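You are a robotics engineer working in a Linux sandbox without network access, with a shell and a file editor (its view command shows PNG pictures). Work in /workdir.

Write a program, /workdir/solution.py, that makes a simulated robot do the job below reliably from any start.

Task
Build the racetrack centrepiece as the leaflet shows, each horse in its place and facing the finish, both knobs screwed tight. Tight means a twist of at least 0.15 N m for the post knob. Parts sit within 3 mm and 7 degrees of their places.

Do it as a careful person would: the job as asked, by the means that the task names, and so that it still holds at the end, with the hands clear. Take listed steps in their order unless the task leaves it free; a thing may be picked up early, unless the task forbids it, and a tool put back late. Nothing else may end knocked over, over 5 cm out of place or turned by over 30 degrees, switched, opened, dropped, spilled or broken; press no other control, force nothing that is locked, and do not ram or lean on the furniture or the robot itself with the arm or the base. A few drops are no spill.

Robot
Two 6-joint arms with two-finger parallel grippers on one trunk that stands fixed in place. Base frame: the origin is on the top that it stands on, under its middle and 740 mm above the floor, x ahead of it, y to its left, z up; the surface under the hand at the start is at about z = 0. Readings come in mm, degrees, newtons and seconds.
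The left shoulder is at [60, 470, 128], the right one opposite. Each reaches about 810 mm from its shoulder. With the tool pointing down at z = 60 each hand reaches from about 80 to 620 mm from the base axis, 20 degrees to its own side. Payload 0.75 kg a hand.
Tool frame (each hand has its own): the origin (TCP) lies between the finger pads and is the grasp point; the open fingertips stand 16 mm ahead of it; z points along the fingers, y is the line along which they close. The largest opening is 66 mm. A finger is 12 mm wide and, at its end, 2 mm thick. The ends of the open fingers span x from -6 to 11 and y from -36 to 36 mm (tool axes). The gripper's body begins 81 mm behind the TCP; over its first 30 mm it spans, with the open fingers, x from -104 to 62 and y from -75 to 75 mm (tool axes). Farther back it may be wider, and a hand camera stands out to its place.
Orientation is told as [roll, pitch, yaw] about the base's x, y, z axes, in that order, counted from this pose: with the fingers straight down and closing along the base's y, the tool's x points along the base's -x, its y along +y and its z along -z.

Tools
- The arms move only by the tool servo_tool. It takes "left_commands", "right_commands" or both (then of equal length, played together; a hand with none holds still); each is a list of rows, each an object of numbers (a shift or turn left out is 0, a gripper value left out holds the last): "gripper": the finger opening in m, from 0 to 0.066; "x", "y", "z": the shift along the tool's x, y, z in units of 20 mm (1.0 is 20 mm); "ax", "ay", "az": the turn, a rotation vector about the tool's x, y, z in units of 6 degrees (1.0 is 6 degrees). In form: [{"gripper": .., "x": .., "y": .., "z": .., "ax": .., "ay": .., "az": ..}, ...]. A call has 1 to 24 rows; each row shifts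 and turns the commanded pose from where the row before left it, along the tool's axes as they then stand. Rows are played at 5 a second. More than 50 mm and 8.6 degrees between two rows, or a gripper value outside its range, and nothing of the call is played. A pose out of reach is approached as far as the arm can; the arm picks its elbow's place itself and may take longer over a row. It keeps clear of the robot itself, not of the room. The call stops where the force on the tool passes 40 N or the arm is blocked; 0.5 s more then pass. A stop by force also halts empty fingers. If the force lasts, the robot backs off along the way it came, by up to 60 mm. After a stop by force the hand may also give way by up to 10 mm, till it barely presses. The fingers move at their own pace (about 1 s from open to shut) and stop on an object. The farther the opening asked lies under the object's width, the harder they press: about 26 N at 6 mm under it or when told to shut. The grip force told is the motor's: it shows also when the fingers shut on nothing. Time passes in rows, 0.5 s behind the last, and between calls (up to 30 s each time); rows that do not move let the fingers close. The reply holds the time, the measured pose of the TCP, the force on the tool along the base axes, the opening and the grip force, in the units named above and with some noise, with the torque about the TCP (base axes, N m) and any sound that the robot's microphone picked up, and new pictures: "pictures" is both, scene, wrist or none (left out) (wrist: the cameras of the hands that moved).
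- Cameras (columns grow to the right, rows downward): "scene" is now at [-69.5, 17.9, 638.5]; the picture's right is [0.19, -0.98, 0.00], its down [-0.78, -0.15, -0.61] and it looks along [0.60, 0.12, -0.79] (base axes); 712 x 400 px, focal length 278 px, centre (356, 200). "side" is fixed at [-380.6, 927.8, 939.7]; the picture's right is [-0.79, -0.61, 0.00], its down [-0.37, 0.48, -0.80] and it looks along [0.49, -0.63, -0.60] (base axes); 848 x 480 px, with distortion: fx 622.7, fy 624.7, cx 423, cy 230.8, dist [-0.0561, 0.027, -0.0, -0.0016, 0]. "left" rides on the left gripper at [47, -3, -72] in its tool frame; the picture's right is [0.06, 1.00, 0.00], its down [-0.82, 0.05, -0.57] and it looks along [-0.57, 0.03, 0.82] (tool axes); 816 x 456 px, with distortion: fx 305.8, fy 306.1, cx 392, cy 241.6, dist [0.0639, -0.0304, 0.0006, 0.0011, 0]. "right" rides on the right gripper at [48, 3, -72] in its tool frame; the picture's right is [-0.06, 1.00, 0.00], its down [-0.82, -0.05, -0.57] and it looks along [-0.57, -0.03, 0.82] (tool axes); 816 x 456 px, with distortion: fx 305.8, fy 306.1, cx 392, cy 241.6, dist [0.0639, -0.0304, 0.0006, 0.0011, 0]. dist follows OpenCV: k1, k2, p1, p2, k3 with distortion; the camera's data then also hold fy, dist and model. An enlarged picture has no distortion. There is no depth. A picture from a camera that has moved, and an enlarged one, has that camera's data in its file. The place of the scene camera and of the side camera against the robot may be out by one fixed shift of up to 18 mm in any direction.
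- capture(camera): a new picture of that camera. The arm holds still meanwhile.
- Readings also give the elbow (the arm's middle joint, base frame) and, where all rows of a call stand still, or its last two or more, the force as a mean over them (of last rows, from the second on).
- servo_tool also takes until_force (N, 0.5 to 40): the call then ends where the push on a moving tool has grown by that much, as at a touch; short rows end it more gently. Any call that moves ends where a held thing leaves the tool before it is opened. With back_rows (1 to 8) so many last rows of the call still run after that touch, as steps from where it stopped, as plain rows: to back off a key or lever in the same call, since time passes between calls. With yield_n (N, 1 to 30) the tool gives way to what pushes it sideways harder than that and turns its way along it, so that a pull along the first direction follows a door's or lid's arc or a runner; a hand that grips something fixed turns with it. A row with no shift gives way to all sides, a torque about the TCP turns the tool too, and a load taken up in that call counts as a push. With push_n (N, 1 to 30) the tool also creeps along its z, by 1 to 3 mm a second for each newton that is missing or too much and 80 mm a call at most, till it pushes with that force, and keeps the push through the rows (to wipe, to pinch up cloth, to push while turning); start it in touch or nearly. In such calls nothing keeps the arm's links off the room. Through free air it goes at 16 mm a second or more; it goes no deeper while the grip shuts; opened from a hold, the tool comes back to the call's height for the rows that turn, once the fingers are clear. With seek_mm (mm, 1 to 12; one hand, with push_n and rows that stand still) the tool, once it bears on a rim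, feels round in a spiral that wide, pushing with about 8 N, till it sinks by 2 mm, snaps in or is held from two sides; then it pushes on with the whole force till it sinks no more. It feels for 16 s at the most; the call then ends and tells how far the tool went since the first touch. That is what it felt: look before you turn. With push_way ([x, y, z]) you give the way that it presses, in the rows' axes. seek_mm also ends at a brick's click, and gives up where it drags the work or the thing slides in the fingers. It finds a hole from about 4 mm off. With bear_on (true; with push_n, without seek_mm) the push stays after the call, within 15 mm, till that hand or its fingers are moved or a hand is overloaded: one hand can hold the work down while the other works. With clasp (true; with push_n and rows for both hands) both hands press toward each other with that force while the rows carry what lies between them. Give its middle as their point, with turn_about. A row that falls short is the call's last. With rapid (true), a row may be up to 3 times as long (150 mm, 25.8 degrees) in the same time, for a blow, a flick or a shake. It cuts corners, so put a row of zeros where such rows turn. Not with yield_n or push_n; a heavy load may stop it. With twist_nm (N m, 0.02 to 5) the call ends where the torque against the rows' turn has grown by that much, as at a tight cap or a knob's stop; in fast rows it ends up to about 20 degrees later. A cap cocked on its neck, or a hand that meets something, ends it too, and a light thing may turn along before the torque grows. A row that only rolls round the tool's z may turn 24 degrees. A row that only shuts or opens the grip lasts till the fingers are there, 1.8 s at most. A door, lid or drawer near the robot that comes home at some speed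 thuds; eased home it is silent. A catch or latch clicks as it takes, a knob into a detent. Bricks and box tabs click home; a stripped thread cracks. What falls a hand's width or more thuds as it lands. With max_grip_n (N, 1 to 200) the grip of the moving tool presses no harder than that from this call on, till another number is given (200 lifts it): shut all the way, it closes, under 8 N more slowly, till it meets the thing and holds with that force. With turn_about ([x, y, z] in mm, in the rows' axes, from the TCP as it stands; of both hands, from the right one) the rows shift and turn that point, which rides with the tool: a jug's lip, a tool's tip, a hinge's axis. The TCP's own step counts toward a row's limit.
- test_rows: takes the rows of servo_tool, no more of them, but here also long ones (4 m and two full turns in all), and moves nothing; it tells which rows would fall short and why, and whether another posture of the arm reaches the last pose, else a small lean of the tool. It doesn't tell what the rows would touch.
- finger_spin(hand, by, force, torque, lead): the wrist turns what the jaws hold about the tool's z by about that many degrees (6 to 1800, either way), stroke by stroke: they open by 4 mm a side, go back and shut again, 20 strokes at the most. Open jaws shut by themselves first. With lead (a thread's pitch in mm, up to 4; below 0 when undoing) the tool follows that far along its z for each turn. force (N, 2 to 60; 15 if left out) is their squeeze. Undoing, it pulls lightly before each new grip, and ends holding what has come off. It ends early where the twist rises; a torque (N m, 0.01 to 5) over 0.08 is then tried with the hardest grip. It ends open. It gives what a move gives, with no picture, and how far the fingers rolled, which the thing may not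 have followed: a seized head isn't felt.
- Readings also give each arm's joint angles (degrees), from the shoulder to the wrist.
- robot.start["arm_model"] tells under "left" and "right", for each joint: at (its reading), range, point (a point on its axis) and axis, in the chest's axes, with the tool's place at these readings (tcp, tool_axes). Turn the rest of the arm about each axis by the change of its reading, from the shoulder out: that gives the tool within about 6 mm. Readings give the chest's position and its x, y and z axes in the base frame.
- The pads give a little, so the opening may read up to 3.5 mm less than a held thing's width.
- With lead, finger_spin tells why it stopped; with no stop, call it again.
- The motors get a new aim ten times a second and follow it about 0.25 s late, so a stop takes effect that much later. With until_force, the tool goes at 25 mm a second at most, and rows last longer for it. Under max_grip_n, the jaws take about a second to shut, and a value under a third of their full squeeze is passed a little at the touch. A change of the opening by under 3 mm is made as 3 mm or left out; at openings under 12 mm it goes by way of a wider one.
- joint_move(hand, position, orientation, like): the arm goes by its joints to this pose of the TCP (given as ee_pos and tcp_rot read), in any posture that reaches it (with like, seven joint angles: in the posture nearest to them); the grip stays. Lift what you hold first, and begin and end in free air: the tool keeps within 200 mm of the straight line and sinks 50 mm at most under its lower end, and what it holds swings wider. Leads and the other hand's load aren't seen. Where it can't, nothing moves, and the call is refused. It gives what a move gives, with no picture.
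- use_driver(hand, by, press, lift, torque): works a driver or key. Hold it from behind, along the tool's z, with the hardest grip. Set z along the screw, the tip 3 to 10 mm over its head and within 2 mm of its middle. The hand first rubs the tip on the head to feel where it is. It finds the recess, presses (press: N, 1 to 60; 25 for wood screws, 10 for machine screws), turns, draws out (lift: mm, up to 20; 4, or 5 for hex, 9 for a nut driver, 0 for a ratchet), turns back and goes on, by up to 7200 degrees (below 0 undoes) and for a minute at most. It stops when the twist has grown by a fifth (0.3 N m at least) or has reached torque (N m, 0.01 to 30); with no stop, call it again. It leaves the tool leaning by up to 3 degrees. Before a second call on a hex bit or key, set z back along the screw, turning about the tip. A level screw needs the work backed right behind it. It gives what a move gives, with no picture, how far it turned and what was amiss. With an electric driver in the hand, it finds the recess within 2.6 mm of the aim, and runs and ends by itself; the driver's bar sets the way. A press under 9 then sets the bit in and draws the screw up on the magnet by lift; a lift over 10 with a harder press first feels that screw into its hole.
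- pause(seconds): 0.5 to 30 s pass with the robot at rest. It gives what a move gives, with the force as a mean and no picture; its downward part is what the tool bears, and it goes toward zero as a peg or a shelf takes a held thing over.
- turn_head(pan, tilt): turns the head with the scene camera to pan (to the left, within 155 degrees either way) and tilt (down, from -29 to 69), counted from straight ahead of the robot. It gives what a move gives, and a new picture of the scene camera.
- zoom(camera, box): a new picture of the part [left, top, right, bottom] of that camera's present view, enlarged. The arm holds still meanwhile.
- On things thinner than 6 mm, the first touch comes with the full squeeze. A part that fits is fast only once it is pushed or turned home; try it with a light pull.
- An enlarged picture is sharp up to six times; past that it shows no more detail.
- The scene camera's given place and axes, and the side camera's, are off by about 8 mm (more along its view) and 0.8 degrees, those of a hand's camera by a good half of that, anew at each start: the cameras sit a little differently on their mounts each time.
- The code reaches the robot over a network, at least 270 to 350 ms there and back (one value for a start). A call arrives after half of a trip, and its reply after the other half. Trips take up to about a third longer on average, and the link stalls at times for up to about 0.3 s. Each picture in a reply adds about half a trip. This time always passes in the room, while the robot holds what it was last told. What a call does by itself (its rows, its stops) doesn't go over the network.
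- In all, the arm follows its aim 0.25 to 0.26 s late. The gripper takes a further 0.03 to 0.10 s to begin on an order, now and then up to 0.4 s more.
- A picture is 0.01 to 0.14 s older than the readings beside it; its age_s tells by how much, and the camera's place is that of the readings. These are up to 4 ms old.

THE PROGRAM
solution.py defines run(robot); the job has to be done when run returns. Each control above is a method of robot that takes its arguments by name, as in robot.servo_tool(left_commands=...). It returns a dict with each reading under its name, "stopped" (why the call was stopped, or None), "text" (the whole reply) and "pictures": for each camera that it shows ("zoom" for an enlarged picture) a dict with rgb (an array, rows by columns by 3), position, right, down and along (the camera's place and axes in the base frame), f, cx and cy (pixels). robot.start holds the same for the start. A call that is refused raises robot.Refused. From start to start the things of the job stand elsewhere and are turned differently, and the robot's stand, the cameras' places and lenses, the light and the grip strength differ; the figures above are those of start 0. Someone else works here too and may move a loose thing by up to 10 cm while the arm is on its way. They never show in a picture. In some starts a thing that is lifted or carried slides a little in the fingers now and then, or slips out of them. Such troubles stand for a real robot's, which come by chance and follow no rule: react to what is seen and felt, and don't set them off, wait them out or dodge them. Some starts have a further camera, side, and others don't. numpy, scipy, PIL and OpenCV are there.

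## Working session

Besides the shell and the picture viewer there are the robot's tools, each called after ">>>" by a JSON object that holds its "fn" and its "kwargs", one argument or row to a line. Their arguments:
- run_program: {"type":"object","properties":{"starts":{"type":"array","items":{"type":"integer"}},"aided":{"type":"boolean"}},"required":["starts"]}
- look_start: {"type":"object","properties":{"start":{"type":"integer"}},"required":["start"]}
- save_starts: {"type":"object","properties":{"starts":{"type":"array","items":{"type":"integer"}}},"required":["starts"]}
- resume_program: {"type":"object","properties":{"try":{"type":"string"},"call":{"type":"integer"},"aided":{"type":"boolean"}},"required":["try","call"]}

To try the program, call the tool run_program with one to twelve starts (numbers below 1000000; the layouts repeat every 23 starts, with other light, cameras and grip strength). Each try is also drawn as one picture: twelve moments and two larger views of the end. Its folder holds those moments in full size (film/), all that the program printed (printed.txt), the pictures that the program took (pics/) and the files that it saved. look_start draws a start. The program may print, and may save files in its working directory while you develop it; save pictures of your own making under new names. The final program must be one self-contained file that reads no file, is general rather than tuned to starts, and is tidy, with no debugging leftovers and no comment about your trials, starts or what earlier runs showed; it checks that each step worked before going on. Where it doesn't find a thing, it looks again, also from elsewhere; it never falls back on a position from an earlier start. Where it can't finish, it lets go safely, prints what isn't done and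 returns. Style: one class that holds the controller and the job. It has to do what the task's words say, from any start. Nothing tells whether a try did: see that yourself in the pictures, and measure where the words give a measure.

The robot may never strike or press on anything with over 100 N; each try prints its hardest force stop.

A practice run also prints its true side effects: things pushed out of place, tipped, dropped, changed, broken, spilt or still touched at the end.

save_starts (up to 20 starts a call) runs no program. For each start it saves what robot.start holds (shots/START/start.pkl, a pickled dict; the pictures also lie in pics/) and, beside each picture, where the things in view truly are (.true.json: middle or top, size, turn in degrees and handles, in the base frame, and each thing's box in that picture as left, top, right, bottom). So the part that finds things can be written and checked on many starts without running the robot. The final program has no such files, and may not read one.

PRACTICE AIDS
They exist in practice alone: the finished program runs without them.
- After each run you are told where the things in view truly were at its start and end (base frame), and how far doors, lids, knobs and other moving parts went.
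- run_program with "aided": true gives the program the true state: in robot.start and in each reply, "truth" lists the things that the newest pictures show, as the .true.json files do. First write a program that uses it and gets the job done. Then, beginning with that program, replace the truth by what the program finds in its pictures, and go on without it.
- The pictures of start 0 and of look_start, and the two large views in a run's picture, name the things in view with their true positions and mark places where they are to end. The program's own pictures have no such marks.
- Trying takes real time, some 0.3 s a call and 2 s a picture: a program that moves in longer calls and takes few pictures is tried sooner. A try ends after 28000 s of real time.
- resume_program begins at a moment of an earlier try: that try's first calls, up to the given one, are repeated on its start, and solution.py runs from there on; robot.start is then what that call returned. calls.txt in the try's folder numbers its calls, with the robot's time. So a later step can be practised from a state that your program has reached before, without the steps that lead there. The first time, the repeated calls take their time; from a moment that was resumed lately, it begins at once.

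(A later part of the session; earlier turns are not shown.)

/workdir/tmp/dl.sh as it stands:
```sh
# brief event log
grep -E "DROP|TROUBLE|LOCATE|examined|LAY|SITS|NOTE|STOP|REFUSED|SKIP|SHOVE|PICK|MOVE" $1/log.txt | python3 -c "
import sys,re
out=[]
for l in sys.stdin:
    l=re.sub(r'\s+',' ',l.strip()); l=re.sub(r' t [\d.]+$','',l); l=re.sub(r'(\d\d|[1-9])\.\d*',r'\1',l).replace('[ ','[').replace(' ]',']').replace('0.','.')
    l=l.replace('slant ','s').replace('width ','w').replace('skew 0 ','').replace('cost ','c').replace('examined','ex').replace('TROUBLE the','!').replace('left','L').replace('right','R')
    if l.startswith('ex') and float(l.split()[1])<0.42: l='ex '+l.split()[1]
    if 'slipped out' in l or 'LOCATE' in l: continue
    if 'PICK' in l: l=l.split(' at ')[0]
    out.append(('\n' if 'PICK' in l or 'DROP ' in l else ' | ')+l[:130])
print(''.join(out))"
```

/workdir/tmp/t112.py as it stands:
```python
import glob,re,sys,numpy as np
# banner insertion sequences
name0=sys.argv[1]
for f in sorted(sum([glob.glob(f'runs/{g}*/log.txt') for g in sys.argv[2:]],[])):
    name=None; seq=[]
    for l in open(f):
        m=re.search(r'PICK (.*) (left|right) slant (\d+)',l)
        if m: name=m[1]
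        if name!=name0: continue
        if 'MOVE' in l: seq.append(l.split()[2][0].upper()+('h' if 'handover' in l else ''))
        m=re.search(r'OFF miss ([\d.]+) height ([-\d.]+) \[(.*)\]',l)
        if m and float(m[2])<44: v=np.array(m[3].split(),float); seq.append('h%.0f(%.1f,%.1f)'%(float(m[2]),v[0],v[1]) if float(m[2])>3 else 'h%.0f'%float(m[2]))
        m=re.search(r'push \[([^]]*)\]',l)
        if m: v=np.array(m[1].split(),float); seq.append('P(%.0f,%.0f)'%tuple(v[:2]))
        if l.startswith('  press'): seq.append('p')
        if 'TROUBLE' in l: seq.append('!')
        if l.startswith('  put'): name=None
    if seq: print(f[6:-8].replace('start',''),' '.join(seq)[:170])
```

```bash
cd /workdir && bash tmp/dl.sh runs/034_start70 | cut -c1-330; echo; bash tmp/dl.sh runs/034_start71 | cut -c1-300 | tail -12; python3 tmp/t112.py banner 034 | cut -c1-260
```

```text
[40] PICK purple horse R s8 w13 c4 | [47] MOVE R c4 [-65 -17 .]
[67] PICK purple horse L s0 w13 c.1 | [77] MOVE L c.1 goal
[97] PICK yellow horse R s30 w13 c1 | [106] MOVE R c.9 goal
[138] PICK blue horse R s30 w13 c3 | [145] MOVE R c1 goal
[165] PICK red horse R s8 w13 c.2 | [172] MOVE R c.2 goal
[194] PICK fence L s15 w10 c1 | [203] MOVE L c.8 goal
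[226] PICK fence L s0 w10 c.2 | [233] MOVE L c1 goal | [240] ! fence has shifted in the fingers | [246] MOVE L c.1 goal
[274] PICK fence L s0 w10 c.2 | [281] MOVE L c.1 goal
[312] PICK fence L s15 w10 c.9 | [320] MOVE L c.3 goal
[343] PICK bush R s0 w29 c4 | [352] MOVE R c4 [. -85 .]
[373] PICK bush L s4 w29 c.1 | [382] MOVE L c.1 goal
[403] PICK bush R s12 w23 c7 | [414] ! bush was missed | ex .21 | ex .15 | ex .28 | ex .79 [.78 .8 .96 .] [606 -379 13 -101 28 116]
[467] PICK bush R s37 w29 c8 | [474] MOVE R c5 goal
[496] PICK podium R s0 w38 c4 | [503] MOVE R c4 [. -85 .]
[524] PICK podium L s8 w38 c.2 | [533] MOVE L c.4 goal
[554] PICK trophy L s8 w26 c.2 | [557] ! trophy is not where it was | ex .82 [.66 .9 .91 .87 .] [599 536 -2 . . .]
[583] PICK trophy L s8 w26 c.2 | [590] MOVE L c.3 goal
[607] PICK post L s30 w16 c2 | [614] MOVE L c1 goal
[636] PICK post L s8 w16 c.1 | [643] MOVE L c.1 goal
[666] PICK banner R s8 w18 c2 | [676] MOVE R c.2 goal
[707] PICK knob L s12 w16 c16 | [716] MOVE L c17 handover | [730] MOVE R c11 [150 -60 .]
[739] PICK knob R s8 w25 c7 | [746] MOVE R c11 [150 -60 .]
[755] PICK knob R s8 w25 c7 | [762] MOVE R c11 [150 -60 .]
[771] PICK knob R s8 w25 c7 | [778] MOVE R c11 [150 -60 .]
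[787] PICK knob R s8 w25 c7 | [794] MOVE R c11 [150 -60 .]
[803] PICK knob R s8 w25 c7 | [810] MOVE R c11 [150 -60 .]
[819] PICK knob R s8 w25 c7 | [826] MOVE R c11 [150 -60 .]
[835] PICK knob R s8 w25 c7 | [842] MOVE R c11 [150 60 .]
[850] PICK knob R s8 w25 c7 | [857] MOVE R c11 [150 -60 .]
[866] PICK knob R s8 w25 c7 | [873] MOVE R c11 [150 -60 .]
[882] PICK knob R s8 w25 c7 | [889] MOVE R c11 [150 -60 .]
[898] PICK knob R s8 w25 c7 | [905] MOVE R c11 [150 -60 .]
[914] PICK knob R s8 w25 c7 | [921] MOVE R c11 [150 -60 .]
[930] PICK knob R s8 w25 c7 | [937] MOVE R c11 [150 -60 .]
[946] PICK knob R s8 w25 c7 | [953] MOVE R c11 [150 60 .]
[961] PICK knob R s8 w25 c7 | [968] MOVE R c11 [150 -60 .]
[977] PICK knob R s8 w25 c7 | [984] MOVE R c11 [150 -60 .]
[993] PICK knob R s8 w25 c7 | [1000] MOVE R c11 [150 -60 .]
[1009] PICK knob R s8 w25 c7 | [1016] MOVE R c11 [150 60 .]
[1024] PICK knob R s8 w25 c7 | [1032] MOVE R c11 [150 -60 .]
[1041] PICK knob R s8 w25 c7 | [1048] MOVE R c11 [150 -60 .]
[1057] PICK knob R s8 w25 c7 | [1064] MOVE R c11 [150 60 .]
[1072] PICK knob R s8 w25 c7 | [1079] MOVE R c7 goal
[1341] PICK knob L s31 w25 c11 | [1350] MOVE L c11 [150 60 .]
[1358] PICK knob R s0 w25 c.2 | [1367] MOVE R c1 goal

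[320] PICK bush R s8 w29 c.2 | [329] MOVE R c.1 goal
[351] PICK podium R s15 w38 c2 | [359] MOVE R c2 goal
[380] PICK trophy L s42 w26 c3
[385] PICK trophy L s15 w26 c.6 | [392] MOVE L c.2 goal
[409] PICK post L s45 w16 c4 | [416] MOVE L c2 goal
[441] PICK post L s30 w16 c1 | [448] MOVE L c.7 goal
[480] PICK banner R s0 w18 c.1 | [489] MOVE R c.1 goal | STOP 491 servo_tool stopped in row 6 (R hand): the held thing L the tool; the commanded pose is now the measured one | ex .91 [.88 .95 .92 .88 .] [556 -332 8 79 49 49]
[518] PICK banner R s0 w26 c9 | [526] MOVE R c9 handover | [540] MOVE L c5 handover | [553] MOVE R c.3 goal | [636] ! banner does not go in | [642] MOVE R c.3 goal
[668] PICK knob L s12 w16 c9 | [677] MOVE L c9 handover | [690] MOVE R c4 [120 60 .]
[723] PICK knob R s0 w25 c.1 | [731] MOVE R c.4 goal
[901] PICK knob L s48 w25 c11 | [911] MOVE L c8 [120 60 .]
[920] PICK knob R s0 w25 c.1 | [931] MOVE R c.6 goal
34_35 R h30(0.8,0.4) h20(-1.0,-0.6) P(1,1) h-0
34_59 R h32(-0.2,-0.5) h19(-0.9,1.0) P(-0,-0) h-0
34_61 R h27(-0.8,-0.9) h22(0.5,-0.4) P(-0,1) h0
34_62 R h29(0.5,-1.3) h25(0.0,-0.2) h27(0.5,-0.3) h24(0.9,-0.3) P(1,1) h0
34_63 R h30(-0.6,-0.7) h21(-0.7,0.3) P(0,0) h-0
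34_65 R h31(0.1,-1.0) h21(-0.3,0.1) P(1,-0) h0
34_66 R h30(-0.1,-0.0) h21(0.6,-0.0) P(1,-0) h0
34_67 R h31(0.6,0.0) h26(0.7,0.1) h24(-0.5,0.6) P(-1,2) h0
34_70 R h30(-0.4,0.3) h25(0.4,0.4) h22(0.4,0.3) P(2,1) h0
34_71 R ! Rh Lh R h31(-0.8,-0.3) h27(0.6,1.2) h27(1.1,1.2) h27(1.3,0.7) h33(1.4,1.8) h33(1.8,1.4) h33(3.8,3.0) h32(1.5,-0.2) h34(1.8,2.4) h36(6.7,1.4) h30(0.7,0.5) ! R h31(-0.9
34_74 R h34(0.7,0.6) h29(0.4,-0.6) h23(-0.7,0.4) P(1,0) h-0
34_77 R h30(0.0,0.9) h24(0.6,0.3) P(1,0) h0
```

```bash
cd /workdir && cat src/40_find.py
```

```text
    # ------------------------------------------------------------ finding the parts

    def panorama(self):
        """The scene camera's whole view, put together from nine enlargements."""
        whole = self.scene_view(self.call("capture", camera="scene"), "scene")
        height, width = whole.rgb.shape[:2]
        view = Record(rgb=cv2.resize(whole.rgb, None, fx=3, fy=3), pose=whole.pose, dist=whole.dist, mask=1.0,
                      focal=whole.focal * 3, centre=whole.centre * 3 + 1)
        columns, rows = (np.round(np.linspace(0, size, 4)).astype(int).tolist() for size in (width, height))
        for top, bottom in zip(rows, rows[1:]):
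            for left, right in zip(columns, columns[1:]):
                tile = self.scene_view(self.call("zoom", camera="scene", box=[left, top, right, bottom]), "zoom")
                gain = whole.rgb[top:bottom, left:right].mean((0, 1)) / tile.rgb.mean((0, 1))
                scale = view.focal / tile.focal
                cv2.warpAffine((tile.rgb * gain).clip(0, 255).astype(np.uint8),
                               np.c_[np.diag(scale), view.centre - scale * tile.centre],
                               view.rgb.shape[1::-1], view.rgb, cv2.INTER_LINEAR, cv2.BORDER_TRANSPARENT)
        return view

    def floor_at(self, points):
        """The height of the table, the board or a tray under points."""
        height = np.zeros(np.shape(points)[:-1])
        for shape, pose in self.floors()[1:]:
            local = carry(inv(pose), points)[..., :2]
            over = np.all((local > shape.corners.min(0)[:2]) & (local < shape.corners.max(0)[:2]), -1)
            height = np.where(over, pose[2, 3], height)
        return height

    def grounds(self):
        """The corners of the evenly coloured faces that parts may lie on."""
        slabs = [carry(pose, shape.corners) for shape, pose in self.floors()[1:]]
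        return slabs + [slab[1::2] for slab in slabs] + [carry(self.board, strip) for strip in GRASS.solids]

    def screens(self, view, without=()):
        """All that may hide something in a view, as (shape, pose, margin)."""
        shapes = [(shape, pose, 1.0) for shape, pose in self.lying_about(without)]
        shapes += [(*fixture, 0.0) for fixture in self.fixtures()] + [(*floor, -2.0) for floor in self.floors()[1:]]
        for hand in HANDS:
            palm, tips, *links = self.arm_shapes(hand)
            own = norm(carry(palm[1], self.arm[hand].mount[:3, 3]) - view.pose[:3, 3]) < 20
            shapes += [(*tips, 1.0)] if own else [(*tips, 2.0), (*palm, 4.0)] + [(*link, 0.0) for link in links]
        return shapes

    @staticmethod
    def fit_resting(kind, pose, looks, slack, **options):
        """Fits a part that rests on something level."""
        yaw = 0 if kind.round and abs(pose[2, 2]) > 0.99 else np.degrees(slack / kind.shape.radius) * 1.3
        return fit_shape(kind.shape, pose, looks, (slack, slack, kind is not TRAY, 0, 0, yaw), **options)

    def seeds(self, kind, view, found, near, within):
        """The points on the table, and those on the board and the trays, where a paint map is densest."""
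        grid = carry(self.bench, np.stack(np.meshgrid(np.arange(*WORK_X, 3.0), np.arange(*WORK_Y, 3.0), 0), -1)[:, :, 0])
        grid[..., 2] = self.floor_at(grid) + 14
        pixels = project(view, grid)
        seen = in_picture(view, pixels) & (unit(grid - view.pose[:3, 3]) @ view.pose[:3, 2] > 0.5)
        if near is not None:
            seen &= norm(grid[..., :2] - near[:2], axis=-1) < within
        density = cv2.GaussianBlur(sample(found, pixels) * seen, (0, 0), kind.shape.radius / 9)
        window = np.ones((int(kind.shape.radius / 4) * 2 + 1,) * 2, np.uint8)
        peaks = (density >= cv2.dilate(density, window)) & (density > 0.11)
        points = grid[peaks][np.argsort(-density[peaks])]
        raised = self.floor_at(points) > 0
        return np.r_[points[~raised][:8], points[raised][:8]]

    def unexplained(self, kind, view, screens):
        """Where a view shows a kind's paint on nothing that is known."""
        known = [(shape, pose) for shape, pose, margin in screens if margin >= 0] + [(SURROUNDINGS, self.bench)]
        if kind.paint not in ("black", "white"):
            known = [(shape, pose) for shape, pose in known if shape.coats[0] not in ("black", "glossy", "table")]
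        if kind is TRAY:
            return cv2.morphologyEx(paint_map(view, kind.paint, known + [(BOARD, self.board)]), cv2.MORPH_CLOSE, np.ones((25, 25)))
        found = paint_map(view, kind.paint, known, self.grounds())
        if kind.paint == "leaves":  # A bush on its head shows only a rim of them.
            return np.minimum(2.5 * cv2.GaussianBlur(found, (0, 0), 4 * view.focal[0] / view.pose[2, 3]), 1)
        return found

    def search(self, kind, view, near=None, within=50.0, without=(), guesses=()):
        """Fits of a resting part at guessed poses and on a view's unexplained patches of its paint, best first."""
        looks = [(view, self.screens(view, without))]
        found = self.unexplained(kind, *looks[0])
        around = turn(2, np.arange(0, 360, 45)) @ (0 if near is None else kind.shape.radius / 2, 0, 0)
        groups = [[(pose, -0.1)] for pose in guesses] + [
            placings(kind, view, found, seed, floor) for seed in self.seeds(kind, view, found, near, within)
            for floor in np.unique(self.floor_at(seed + around))]
        fits = []
        for group in filter(None, groups):
            trials = [(self.fit_resting(kind, pose, looks, 3.0, passes=2, count=110), handicap) for pose, handicap in group]
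            first, handicap = max(trials, key=lambda trial: trial[0].score - trial[1])
            away = unit((first.pose[:3, 3] - view.pose[:3, 3]) * (1, 1, 0)) * min(kind.shape.radius / 8, 9)
            centre = shift(*carry(first.pose, kind.centre))
            ends = centre @ frame(turn(2, [0] if kind.round or first.pose[2, 2] > 0.99 else [0, 180])) @ inv(centre) @ first.pose
            best = max((self.fit_resting(kind, shift(*(away * way)) @ pose, looks, 2.0) for pose in ends for way in (0, -1, 1)),
                       key=lambda fit: fit.score)
            best.centre = carry(best.pose, kind.centre)
            best.cover = coverage(kind, best.pose, view, found)
            best.worth = best.score - handicap - 0.5 * max(0.8 - best.share, 0) - max(0.5 - best.cover, 0) * (handicap >= 0)
            fits.append(best)
        return sorted(fits, key=lambda fit: -fit.worth)

    def search_tumbled(self, kind, views, near, without, guesses):
        """The best fit to several views of a part that lies near a point in any attitude."""
        looks = [(view, self.screens(view, without)) for view in views]
        maps = [(view, self.unexplained(kind, view, screens)) for view, screens in looks]
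        resting_fits = [fit for view in views for fit in self.search(kind, view, near, without=without)[:1]]

        def loosely(pose, slack, **options):
            doubt = np.repeat([slack, np.degrees(slack / min(kind.shape.radius, 30))], 3)
            return fit_shape(kind.shape, pose, looks, doubt, least_grain=1.0, **options)

        def judged(pose, handicap):
            fits = [fit_shape(kind.shape, pose, [look], (2.2, 2.2, 2.2, 0, 0, 0)) for look in looks]
            corners, core = carry(pose, kind.shape.corners), carry(pose, kind.core)
            cover = np.mean([coverage(kind, pose, view, found) for view, found in maps])
            buried = np.mean(core[:, 2] < self.floor_at(core) - 2)
            score = sum(fit.score * fit.share for fit in fits) / max(sum(fit.share for fit in fits), 0.8)
            worth = score - handicap - max(0.4 - cover, 0) - buried / 2 + min(corners[:, 2].min() + 3, 0) / 30
            return Record(pose=pose, worth=worth, info=np.array([fit.score for fit in fits] + [cover, handicap]))  #D
            return Record(pose=pose, worth=worth)

        trials = [loosely(pose, 2.5, passes=2, count=70) for pose in tumblings(kind, maps, near)]
        steady = [self.fit_resting(kind, pose, looks, 2.5, least_grain=1.0) for pose in [fit.pose for fit in resting_fits] + guesses]
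        free = [loosely(fit.pose, 2.5) for fit in steady + sorted(trials, key=lambda fit: -fit.score)[:8]]
        return max([judged(fit.pose, 0) for fit in resting_fits + steady] + [judged(fit.pose, 0.06) for fit in free],
                   key=lambda fit: fit.worth)

    def slots(self, name):
        """Where parts of this kind may sit in the trays."""
        trays = [pose for tray in self.trays for pose in tray @ TRAY.symmetry if pose[:3, 0] @ self.bench[:3, 0] > 0.5]
        return [tray @ shift(x, y) for tray in trays for x, y in SLOTS.get(name, ())]

    def seats(self, name):
        """The leaflet's places for parts of this kind that are still free."""
        return [self.pose_of(self.place_of(step)) for step in STEPS if step[0] == name and not self.part_at(step)]

    def note_parts(self, view):
        """Gives the parts whose places are unknown the best fits in a view, paint by paint."""
        for paint in PAINTS:
            lost = [part for part in self.parts if part.pose is None and part.kind.paint == paint]
            fits = [(fit.worth + KINDS[name].shape.radius / 400, name, fit.pose) for name in {part.name for part in lost}
                    for fit in self.search(KINDS[name], view, guesses=self.slots(name)) if fit.worth > 0.48]
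            for _, name, pose in sorted(fits, key=lambda fit: -fit[0]):
                core = carry(pose, KINDS[name].core)
                part = next((part for part in lost if part.name == name and part.pose is None), None)
                if part and all(np.isfinite(enters(other.kind.shape, other.pose, view.pose[:3, 3], core, 1.5)).mean() < 0.45
                                for other in lost if other.pose is not None):
                    part.pose = pose

    def note_trays(self, view):
        """Finds the two trays; what stands in one that has been moved goes along with it."""
        before, found = self.trays, []
        self.trays = []
        rough = [fit.pose for fit in self.search(TRAY, view, without=self.parts)[:3]]
        guesses = [pose @ motion((x, y, 0, 0, 0, yaw)) for pose in rough for x, y, yaw in product((-9, 0, 9), (-9, 0, 9), (-4, 0, 4))]
        for fit in self.search(TRAY, view, without=self.parts, guesses=before + guesses):
            if fit.score > 0.48 and len(found) < 2 and all(norm((fit.pose - tray)[:2, 3]) > 180 for tray in found):
                found.append(fit.pose)
        self.trays = found if len(found) >= len(before) else before
        for old in before:
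            new = min((pose for tray in self.trays for pose in tray @ TRAY.symmetry), key=lambda pose: norm(amount(inv(old) @ pose)))
            print("  tray", amount(inv(old) @ new))  #D
            for part in self.parts:
                if part.pose is not None and np.abs((inv(old) @ part.pose)[:2, 3]).max() < 100 and 12 < norm(amount(inv(old) @ new)) < 150:
                    part.pose = new @ inv(old) @ part.pose

    def survey(self):
        """Finds the leaflet, the trays and the parts."""
        view = self.first_view = self.panorama()
        self.bench = self.board.copy()
        self.leaflet = self.bench @ shift(-150, 190, -BOARD_HEIGHT)
        screens = [screen for screen in self.screens(view) if screen[0] is not LEAFLET]
        starts = [self.leaflet @ motion((x, y, 0, 0, 0, yaw)) for x, y, yaw in product(range(-72, 97, 24), (-14, 10), (-2, 2))]
        fits = [fit_shape(LEAFLET, pose, [(view, screens)], (8, 8, 0, 0, 0, 2), passes=4, least_grain=1.5) for pose in starts]
        self.leaflet = max(fits, key=lambda fit: fit.score).pose
        self.note_trays(view)
        self.note_parts(view)

    def lookalikes(self, part):
        """The loose parts of other kinds that this one may be mistaken for."""
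        return [other for other in self.parts if other.step is None and other.name != part.name
                and other.kind.round and other.kind.paint == part.kind.paint]

    def leads(self, part, view, least, likely=0.65):
        """The best poses for a lost part in a view, each with whether it is a likely one."""
        fits = self.search(part.kind, view, without=self.lookalikes(part), guesses=self.slots(part.name) + self.seats(part.name))
        print("  leads", *["%.2f/%.2f %s" % (fit.worth, fit.cover, fit.centre.round()) for fit in fits if fit.cover > 0.35][:3])  #D
        return [(fit.pose, fit.worth > likely) for fit in fits if fit.worth > least and fit.cover > 0.35][:3]

    def examine(self, part, lead, likely):
        """Looks from up to three sides at a pose that a lost part may have; tells whether it was found there.

        A match that has come to nothing several times before is passed over, a poor one sooner."""
        rivals, views, spot = self.lookalikes(part), [], carry(lead, part.kind.centre)
        guesses = [pose for pose in self.slots(part.name) + self.seats(part.name) + [lead]
                   if norm(carry(pose, part.kind.centre) - spot) < 40]
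        fits = []
        while len(views) < (3 if fits else 1 + likely) and (view := self.close_view(spot, 150 + part.kind.shape.radius, views)):
            views.append(view)
            if not fits:
                fits = [fit for fit in self.search(part.kind, view, spot, without=rivals, guesses=guesses) if fit.cover > 0.25]
                spot = fits[0].centre if fits else spot
                print(f"  [{self.ncall}] lead", spot, *["%.2f %.2f" % (fit.worth, fit.cover) for fit in fits[:1]])  #D
        if not fits:
            return False
        fit = self.search_tumbled(part.kind, views, spot, rivals, guesses)
        print("  examined %.2f" % fit.worth, fit.info, amount(fit.pose))  #D
        if fit.worth < 0.55 - 0.1 * likely + 0.1 * (len(views) == 1) or any(
                self.search_tumbled(KINDS[name], views, spot, rivals, []).worth > fit.worth for name in {rival.name for rival in rivals}):
            return False
        self.finds.append(spot)
        if np.sum(norm(self.finds - spot, axis=1) < part.kind.shape.radius) > (2 if fit.worth < 0.65 else 6):
            return False
        looks = [(view, self.screens(view)) for view in views]
        part.pose, part.examined = right_way_up(part.name, fit.pose, looks), True
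        for rival in rivals:
            if rival.pose is not None and norm(carry(rival.pose, rival.kind.centre) - spot) < 20:
                rival.pose = None
        return True

    def shown(self, view, points, farthest=np.inf):
        """Which points a view shows."""
        rays = points - view.pose[:3, 3]
        return (in_picture(view, project(view, points), 25) & (unit(rays) @ view.pose[:3, 2] > 0.6)
                & (norm(rays, axis=1) < farthest) & in_sight(view.pose[:3, 3], points, self.screens(view)))

    def clues(self, part):
        """Poses that a lost part may have, each with whether it is a likely one.

        First come what has newly turned up in the head's view and where the part was last, then all the rest of
        that view, and then a hand's camera goes over the whole bench."""
        view = self.panorama()
        self.note_trays(view)
        print(f"[{self.ncall}] LOCATE", part.name, "t", self.reading["t"])  #D
        cells = carry(self.bench, np.stack(np.meshgrid(np.arange(*WORK_X, 50) + 25, np.arange(*WORK_Y, 50) + 25, 5), -1).reshape(-1, 3))
        cells = cells[np.all([depth_in(shape, carry(inv(pose), cells)).min(1) > 10
                              for shape, pose in self.fixtures() + [(SURROUNDINGS, self.bench)]], 0)]
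        cells = cells[np.argsort(self.shown(view, cells), kind="stable")]
        clues = self.leads(part, view, 0.2)
        if part.last is not None:
            clues = self.leads(part, changed_since(view, self.first_view), 0.1, 0.1) + [(part.last, True)] + clues
        yield from clues
        while len(cells):
            view, cells = self.close_view(cells[0], 260), cells[1:]
            if view is not None:
                cells = cells[~self.shown(view, cells, 420)]
                yield from self.leads(part, view, 0.3)

    def locate(self, part):
        """Looks for a part whose place is unknown."""
        for hand in HANDS:
            self.park(hand)
        self.follow_board()
        tried = []
        for lead, likely in self.clues(part):
            spot = carry(lead, part.kind.centre)
            if sum(norm(spot - other) < 30 for other in tried) <= likely:
                tried.append(spot)
                if self.examine(part, lead, likely):
                    return
        self.finds = []
        raise Trouble(f"a {part.name} was not found", weight=8)
```

```bash
cd /workdir && cat src/50_hold.py; grep -n "\[730\] MOVE" runs/034_start70/log.txt
```

```text
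    # ------------------------------------------------------------ choosing grasps and stations

    def hold_costs(self, hand, world, tools, widths, lift, leeway=0.0):
        """How awkward it is to come to each of these tool frames, to stand there and to rise from it."""
        slant = angle_between(tools[:, :3, 2], (0, 0, -1))
        stages = [self.inverse(hand, poses) for poses in (tools, tools @ shift(z=-APPROACH), shift(z=lift + HOVER) @ tools)]
        cost = np.max([self.strain(hand, joints) for joints in stages], 0) + (slant / 40) ** 2
        cost += np.degrees(np.arcsin(np.abs(tools[:, 2, 1]).clip(0, 1))) / 20
        with np.errstate(invalid="ignore"):
            cost[(slant > 65) | (np.ptp(stages, axis=0).max(1) > 60)] = np.inf
        for width in np.unique(widths):
            rooms = []
            for joints in stages:
                live = np.flatnonzero(np.isfinite(cost) & (widths == width))
                if len(live):
                    room = np.full((len(cost), 5), np.inf)
                    room[live] = self.clearances(hand, world, joints[live], width + 12)
                    cost[np.any(room < LEAST_ROOM * (1 - leeway) - leeway, 1)] = np.inf
                    rooms.append(room)
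            if rooms:
                lack = np.maximum(GOOD_ROOM - np.min(rooms, 0), 0) / (GOOD_ROOM - LEAST_ROOM)
                cost += 2 * np.sum(lack ** 2, 1)
        failed = [tool for who, tool in self.failed if who == hand]
        for tool in failed:
            near = (norm(tools[:, :3, 3] - tool[:3, 3], axis=1) < 20) & (np.einsum("nij,ij->n", tools[:, :3, :3], tool[:3, :3]) > 2.8)
            cost[near] += 6
        return cost

    def grasp_costs(self, hand, part, place, grasps, widths, leeway=0.0):
        """For each twist of a part at a place and each of these grasps: how awkward it is for a hand."""
        tools = (self.pose_of(place) @ part.kind.symmetry)[:, None] @ grasps
        slant = angle_between(grasps[:, :3, 2], (0, 0, -1))
        cost = np.tile(np.where(slant < 16 + 5 * leeway, slant / 2, np.inf) if place.screwed else 0 * slant, (len(tools), 1))
        cost += norm(carry(grasps, [(0, 0, 11)])[:, 0, ::2] - part.kind.holds[0][:2], axis=1) / 50 + 8 * (widths > 45)
        live = np.isfinite(cost)
        cost[live] += self.hold_costs(hand, self.world(hand, [part], other_parked=True), tools[live],
                                      np.broadcast_to(widths, cost.shape)[live], place.lift, leeway)
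        if place.screwed:
            blocked = np.maximum.accumulate([np.roll(np.isinf(cost), ahead, 0) for ahead in range(1, 15)])
            cost += 2 * blocked.mean(0)
        return cost

    def grasp_table(self, part, place, skew=np.eye(4), leeway=0.0):
        """The costs of all of a part's grasps at a place, by hand, twist and grasp."""
        return np.array([self.grasp_costs(hand, part, place, part.kind.grasps @ skew, part.kind.widths, leeway) for hand in HANDS])

    def room_for(self, part, poses, floors=()):
        """How far a part in each of these poses would be from everything else."""
        shapes = self.lying_about([part]) + self.fixtures() + [(SURROUNDINGS, self.bench), *floors]
        solids = np.concatenate([shape.bulk @ inv(pose) for shape, pose in shapes])
        return gaps(solids, poses, [skin(block(*zip(part.kind.shape.corners.min(0), part.kind.shape.corners.max(0))))])

    def table_spots(self, part, rest, yaws):
        """Free places on the table that are handy for both arms, or for one."""
        spots = np.stack(np.meshgrid(np.arange(90, 560, 30), np.arange(-450, 451, 30), 0), -1).reshape(-1, 3)
        spots = spots[carry(inv(self.bench), spots)[:, 1] > WORK_Y[0] + 90]
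        spans = np.array([norm(spots[:, :2] - self.arm[hand].shoulder[:2], axis=1) for hand in HANDS])
        places = []
        for yaw in yaws:
            poses = frame(turn(2, yaw), spots) @ resting(part.kind, rest, (0, 0), 0)
            room = self.room_for(part, poses, self.floors()[1:])
            for awkward in (spans.max(0), *np.abs(spans - 420)):
                places.append(poses[np.argmin(awkward + 6 * (60 - room) + 1000 * (room < 22))])
        return [Record(pose=pose, lift=0.0, plugged=False, screwed=False) for pose in places]

    def stations(self, part):
        """Where a part can be stood up to be taken again; a peg that would stick in a round hole goes into a post's socket."""
        kind = part.kind
        if kind.foot == 0:
            return self.table_spots(part, np.eye(3), [0] if kind.round else range(0, 180, 30))
        like = KINDS["post"] if kind.snug else kind
        fitting = [self.place_of(step) for step in STEPS if np.array_equal(KINDS[step[0]].feet, like.feet)]
        return [place for place in fitting if self.room_for(part, self.pose_of(place)[None])[0] > 4]

    def place_of(self, step):
        name, point, yaw = step
        return Record(pose=frame(turn(2, yaw), point), lift=KINDS[name].sink, plugged=True, screwed=name == "knob")

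    def pose_of(self, place):
        """A place in the base frame; those on the board go with it."""
        return self.board @ place.pose if place.plugged else place.pose

    def prospects(self, part, goal, thorough):
        """What it costs to get a part to its goal: from each place on the way, and from each hand and grasp.

        A knob should be taken to its stud from where it stood upright, as only then is its axis well known."""
        places = [goal] + (self.stations(part) if thorough else [])
        tables = np.array([self.grasp_table(part, place).min(1) for place in places])
        onward = np.full(len(places), ASKEW_COST * goal.screwed)
        held = tables[0] + onward[0]
        for _ in range(4 * thorough):
            onward[1:] = (tables[1:] + np.minimum(held, tables[0])).min((1, 2)) + STATION_COST
            held = np.minimum((tables + onward[:, None, None]).min(0),
                              (swap_table(part.name) + held[::-1, None]).min(2) + HANDOVER_COST)
        return Record(places=places, onward=onward, held=held, upright=np.minimum(held, tables[0]))

    def depth_of(self, part):
        """How far a part has to be lifted to be free of the hole that it stands in."""
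        if part.plugged or any(self.sits(part, step, 12) for step in STEPS):
            return part.kind.sink
        sunk = self.floor_at(part.pose[:3, 3]) - carry(part.pose, part.kind.shape.corners)[:, 2].min()
        return max(float(sunk), 0) * (part.pose[2, 2] > 0.9)

    def plan_shove(self, part):
        """The hand and the two tool frames for a push with shut fingers that leaves a part in more room, or None."""
        centre, corners = carry(part.pose, part.kind.centre), carry(part.pose, part.kind.shape.corners)
        lean, roll = (grid.ravel() for grid in np.meshgrid((-20, 0, 20, 35, 50, 62), (0, 60, -60, 180)))
        bottom, shoves = corners[:, 2].min(), []
        walls = [(shape, pose) for shape, pose in self.floors()[1:] if pose[2, 3] > bottom + 8]
        for hand, way in product(HANDS, turn(2, np.arange(0, 360, 22.5))[:, :, 0]):
            shoulder, end = self.arm[hand].shoulder, centre + SHOVE * way
            room = self.room_for(part, frame(origin=np.outer(np.linspace(0, SHOVE, 5), way)) @ part.pose, walls)
            if room.min() < min(room[0], 2) - 2 or np.any(carry(inv(self.bench), end)[:2] < (WORK_X[0] + 80, WORK_Y[0] + 80)):
                continue
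            touch = centre - 150 * way * (1 - min(enters(part.kind.shape, part.pose, centre - 150 * way, centre[None], 11)[0], 1))
            attitudes = turn(2, heading(centre - shoulder)) @ turn(1, -lean) @ turn(2, roll) @ TOOL_DOWN
            tools = [frame(attitudes, touch + way * far) @ shift(z=3 - FINGERTIPS) for far in np.linspace(0, SHOVE + 6, 3)]
            cost = np.max([self.hold_costs(hand, self.world(hand, [part], other_parked=True), stage, 0 * lean, 0, 0.5)
                           for stage in tools], 0) / 3
            cost += abs(norm((end - shoulder)[:2]) - 400) / 12 - min(room[-1], 40) / 8 + np.ptp(self.floor_at(corners + SHOVE * way)) / 3
            shoves += [Record(hand=hand, start=tools[0][k], end=tools[-1][k], cost=cost[k]) for k in np.flatnonzero(np.isfinite(cost))]
        return next((shove for shove in sorted(shoves, key=lambda shove: shove.cost)[:40]
                     if self.permitted(shove.hand, np.array([shove.start, shove.end]))), None)

    def plan_pick(self, part, goal):
        """The hand and its tool frame on a part that begin the handiest way to a goal, or None.

        A loose part that the fingers cannot meet squarely is taken askew, and rolls into line as they shut."""
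        upright = part.pose[2, 2] > 0.99
        lift = self.depth_of(part)
        place = Record(pose=part.pose, lift=lift, plugged=False, screwed=False)
        off = (part.pose - self.pose_of(goal))[:3, 3]
        wedged = part.kind.snug and norm(off[:2]) < 6 and off[2] < PEG - 3
        for leeway, angles in ((0, [0]), (0.7, [0] if lift > 4 else [0, 12, -12, 24, -24, 33, -33])):
            skews = shift(z=12) @ frame(turn(0, angles)) @ frame(origin=np.outer(12 + np.abs(angles) / 8, (0, 0, -1)))
            here = np.array([self.grasp_table(part, place, skew, leeway) + angle ** 2 / 80 for skew, angle in zip(skews, angles)])
            for thorough in (False, True):
                prospects = self.prospects(part, goal, thorough)
                totals = here + (prospects.upright if upright else prospects.held)[:, None]
                if totals.min() < 1.5 * STATION_COST:
                    break
            for best in np.argsort(totals, None)[:min(np.isfinite(totals).sum(), 60)]:
                skew, side, twist, grasp = np.unravel_index(best, totals.shape)
                hand, tool = HANDS[side], part.pose @ part.kind.symmetry[twist] @ part.kind.grasps[grasp] @ skews[skew]
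                nearer = shift(*(4 - 4 * leeway) * unit((self.arm[hand].shoulder - tool[:3, 3])[:2])) @ tool
                if self.permitted(hand, np.array([nearer @ shift(z=-APPROACH), nearer])):
                    return Record(part=part, hand=hand, tool=tool, width=part.kind.widths[grasp], lift=lift,
                                  cost=totals.flat[best], skew=skews[skew], wedged=wedged)
        return None

    def plan_carry(self, hand, goal):
        """What a hand had best do with what it holds: set it at a place, or meet the other hand; None if neither."""
        held = self.arm[hand].held
        part, grasp = held.part, inv(held.in_hand)
        options = []
        for thorough in (False, True):
            prospects = self.prospects(part, goal, thorough)
            prospects.onward[0] *= not held.stood
            for place, onward in zip(prospects.places, prospects.onward):
                costs = self.grasp_costs(hand, part, place, grasp[None], held.width, 0.7)[:, 0]
                options.append(Record(cost=costs.min() + onward, place=place, twist=part.kind.symmetry[costs.argmin()]))
            if options[0].cost < 1.5 * STATION_COST:
                return options[0]
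        costs = swap_costs(part.kind, grasp, held.width) + prospects.held[HANDS.index(OTHER[hand])] + HANDOVER_COST
        for twist, choice in zip(*np.unravel_index(np.argsort(costs, None)[:12], costs.shape)):
            taker = part.kind.symmetry[twist] @ part.kind.grasps[choice]
            if costs[twist, choice] < min(option.cost for option in options):
                cost, posture = self.meeting(hand, held.in_hand @ taker)
                options.append(Record(cost=costs[twist, choice] + cost / 3, place=None, posture=posture, taker=taker,
                                      width=part.kind.widths[choice]))
        best = min(options, key=lambda option: option.cost)
        return best if np.isfinite(best.cost) else None

    def meeting(self, hand, taker):
        """The cost and the giving arm's posture for a handover in which the other tool stands at this frame of its own."""
        held, other = self.arm[hand].held, OTHER[hand]
        across, up = unit((0, 0, 1) - taker[:3, 2]) * np.sign(self.arm[other].shoulder[1]), -unit((0, 0, 1) + taker[:3, 2])
        pitch, roll, yaw, *point = np.random.default_rng(0).uniform((-45, -35, -55, 170, -180, 110), (45, 35, 55, 430, 180, 340), (5000, 6)).T
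        givers = frame(turn(2, yaw) @ turn(0, roll) @ turn(1, pitch) @ np.array([np.cross(across, up), across, up]), np.transpose(point))
        stages = [(who, self.inverse(who, tools @ shift(z=-back)))
                  for who, tools in ((hand, givers), (other, givers @ taker)) for back in (0, APPROACH)]
        cost = sum(self.strain(who, joints) for who, joints in stages) / 2 + point[2] / 150
        order = np.argsort(cost)[:min(np.isfinite(cost).sum(), 150)]
        for who, joints in stages:
            if len(order):
                load = carry(held.in_hand, held.part.kind.shape.corners) if who == hand else None
                room = self.clearances(who, self.world(who, other_parked=True), joints[order], 50, load)
                order = order[np.all(room > (35, 25, 30, 25, 10), 1)]
        return (cost[order[0]], stages[0][1][order[0]]) if len(order) else (np.inf, None)
707:[730] MOVE right cost 11.6 [150. -60.   0.] t 1175.2
```

```bash
cd /workdir && awk '/\[707\] PICK/,/\[771\] PICK/' runs/034_start70/log.txt | cut -c1-190; echo ...; awk '/\[1072\] PICK/,/\[1341\] PICK/' runs/034_start70/log.txt | cut -c1-170 | grep -v "  error" | head -50
```

```text
[707] PICK knob left slant 12 width 16 skew 0 cost 16.9 at [642.16 449.84  14.02] t 1121.8
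  look knob 0.86 1.00 [ 0.63  1.12  1.01 -0.36 -0.   -0.02]
  search 0.87 [ 1.  1.  2. -0. -0. -0.] []
  settle [0.15 0.37 0.08] 0.39
  grip 14.8 of 16
  held 0.90 [(83, 0.9)] [ 0.69  0.32  0.08  0.14 -5.12  0.2 ] [0.6  0.29 1.08 1.94 1.22 0.84]
[716] MOVE left cost 17.4 handover t 1145.1
  held 0.82 [(83, 0.83)] [ 0.24 -0.01 -0.24  0.08 -0.19  0.08] [0.6  0.3  1.08 1.95 1.23 0.85]
  taker 0.83 [(107, 0.82)] [ 0.61  0.21 -2.4   0.18 -0.53 -0.04] [0.63 0.98 0.57 1.14 1.29 1.33]
  settle [-0.11 -0.39 -0.97] 0.41
  grip 23.2 of 25
  held 0.97 [(70, 0.97)] [-0.45 -0.19  0.8   0.27 -0.94  0.01] [0.82 0.31 1.09 1.22 1.68 0.99]
[730] MOVE right cost 11.6 [150. -60.   0.] t 1175.2
  board 0.89 [ 0.05 -0.04  0.    0.    0.    0.02]
  held 0.90 [(70, 0.91)] [-0.29 -0.1   0.58 -0.22  0.1   0.02] [0.84 0.32 1.1  1.23 1.68 0.99]
  put 0.88 [(112, 0.88)] [-0.88  1.43 -1.4  -0.06  0.97 -0.04]
[739] PICK knob right slant 8 width 25 skew 0 cost 7.5 at [150. -60.   0.] t 1190.1
  look knob 0.88 1.00 [-0.15  1.56 -0.52  0.    0.   -0.  ]
  search 0.89 [-0.  2. -1.  0.  0. -0.] []
  settle [-0.81  0.36  0.59] 0.88
  grip 23.2 of 25
  held 0.94 [(76, 0.95)] [ 0.04 -0.26 -2.35  0.38 -1.69 -0.04] [0.72 0.28 1.13 1.17 1.75 0.99]
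[746] MOVE right cost 11.6 [150. -60.   0.] t 1201.1
  board 0.73 [-0.04  0.3   0.    0.    0.    0.04]
  held 0.93 [(76, 0.94)] [-0.1   0.02  0.11 -0.   -0.09  0.01] [0.68 0.23 1.01 1.17 1.79 0.99]
  put 0.89 [(106, 0.89)] [-0.49  1.25 -0.74 -0.06  0.39 -0.01]
[755] PICK knob right slant 8 width 25 skew 0 cost 7.5 at [150. -60.   0.] t 1213.1
  look knob 0.88 1.00 [-0.47  1.74 -0.68  0.    0.   -0.  ]
  search 0.89 [-1.  2. -1.  0.  0. -0.] []
  settle [ 0.65 -0.35  0.06] 0.74
  grip 23.2 of 25
  held 0.93 [(77, 0.93)] [ 1.06 -0.18 -2.68 -0.57 -1.14 -0.01] [0.68 0.28 1.09 1.16 1.71 0.99]
[762] MOVE right cost 11.7 [150. -60.   0.] t 1224.1
  board 0.73 [-0.01 -0.01  0.    0.    0.   -0.  ]
  held 0.92 [(78, 0.93)] [-0.02  0.    0.01 -0.29 -0.16  0.01] [0.63 0.23 0.98 1.15 1.74 0.99]
  put 0.87 [(108, 0.87)] [-0.3   0.05 -0.96  0.01  0.44 -0.07]
[771] PICK knob right slant 8 width 25 skew 0 cost 7.5 at [150. -60.   0.] t 1236.3
...
[1072] PICK knob right slant 8 width 25 skew 0 cost 7.5 at [150.  60.   0.] t 1687.2
  look knob 0.87 1.00 [-0.67  0.14 -0.63  0.    0.    0.  ]
  search 0.88 [-1.  0. -1.  0.  0.  0.] []
  settle [-1.14 -0.42  0.59] 1.22
  grip 23.2 of 25
  held 0.91 [(77, 0.92)] [ 0.06 -0.26 -2.56 -0.09 -1.02  0.01] [0.72 0.26 0.97 1.15 1.78 0.99]
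[1079] MOVE right cost 7.8 goal t 1697.8
  board 0.68 [-0.   -0.    0.    0.    0.   -0.01]
  held 0.73 [(88, 0.68), (44, 0.63), (82, 0.84)] [-0.79 -0.31  1.36  0.37  1.93  0.06] [0.19 0.18 0.17 0.9  0.95 0.98]
  stud 0.89 [(13, 0.95), (30, 0.92), (34, 0.81)] [ 0.32 -0.21  0.  ] [0.2  0.21]
  [1085] OFF miss 0.68 height 18.76 [-0.22  0.63 18.76  0.38 -2.07 -0.19]
  settle [ 0.34 -0.21 -0.84] 0.40
  dip [-0.   -0.52  4.86] [8.5, 9.3, 3.3]
  held 0.77 [(87, 0.73), (30, 0.63), (83, 0.85)] [ 0.    0.07 -0.21 -0.33  1.22  0.14] [0.22 0.2  0.17 0.93 1.04 0.98]
  stud 0.88 [(13, 0.88)] [0.16 0.04 0.  ] [0.42 0.62]
  [1090] OFF miss 0.57 height 5.47 [ 0.3   0.48  5.47 -0.3  -1.37 -0.06]
  catch 60 [-0.66 -0.25 -0.  ] [-7.3, -10.0, -3.0]
  put 0.72 [(110, 0.5), (94, 0.81), (108, 0.84)] [ 0.49  0.64 -0.88 -0.52 -0.07 -0.21]
[1096] TIGHTEN right 10.0 258.0 366.0 t 1719.4
  knob 0.87 [-0.53 -1.25 -0.19]
  settle [ 0.5  -1.02  1.58] 1.14
  settle [-0.23  0.58 -2.58] 0.62
  settle [-0.51 -0.35 -0.14] 0.62
  wind 108 [ 0.    0.05 -0.01  0.04  0.06  0.05  0.05] [-3.09  1.18 30.  ] 22.6
  knob 0.86 [-0.44  0.06  0.08]
  settle [-0.15 -0.69 -0.92] 0.71
  wind 108 [0.05 0.05 0.06 0.01 0.07 0.02 0.05 0.02] [-3.15  0.03 26.61] 23.2
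  knob 0.84 [-0.3  -0.19  0.05]
  settle [-0.1  -0.95 -1.33] 0.96
  settle [-0.1  -0.95 -1.33] 0.96
  settle [-0.1  -0.95 -1.33] 0.96
  wind 108 [ 0.05  0.02 -0.02  0.05  0.02  0.07  0.04  0.02] [-3.18  1.36 26.44] 22.6
  knob 0.87 [-0.5  -0.09  0.07]
  settle [-0.84  0.3  -1.09] 0.89
  wind 108 [0.04 0.02 0.03 0.03 0.01 0.03 0.02 0.05] [-3.09  1.11 26.25] 22.9
  knob 0.85 [-0.71 -0.2   0.14]
  settle [-0.11  0.04 -1.01] 0.11
  wind 108 [ 0.02  0.05 -0.01  0.01  0.02  0.02  0.06  0.06] [-3.    1.06 27.12] 22.9
  knob 0.81 [-0.82 -0.02  0.26]
  settle [ 0.44 -0.35 -1.3 ] 0.56
  wind 108 [0.06 0.06 0.01 0.04 0.02 0.01 0.05 0.02] [-3.25  0.78 26.25] 22.6
  knob 0.84 [-0.31 -0.06  0.12]
  settle [-0.09 -0.03 -0.71] 0.10
  wind 108 [0.05 0.02 0.03 0.01 0.04 0.02 0.04 0.05] [-2.79  0.88 26.72] 22.9
  knob 0.84 [-0.41 -0.15  0.07]
  settle [-0.17 -0.7  -1.43] 0.72
  wind 108 [0.04 0.05 0.02 0.   0.02 0.07 0.01 0.05] [-2.44  1.03 26.83] 22.6
  knob 0.84 [-0.38  0.08  0.05]
  settle [-0.07 -0.59 -0.81] 0.59
  wind 108 [0.01 0.05 0.02 0.   0.04 0.03 0.05 0.04] [-2.96  0.72 26.52] 23.2
```

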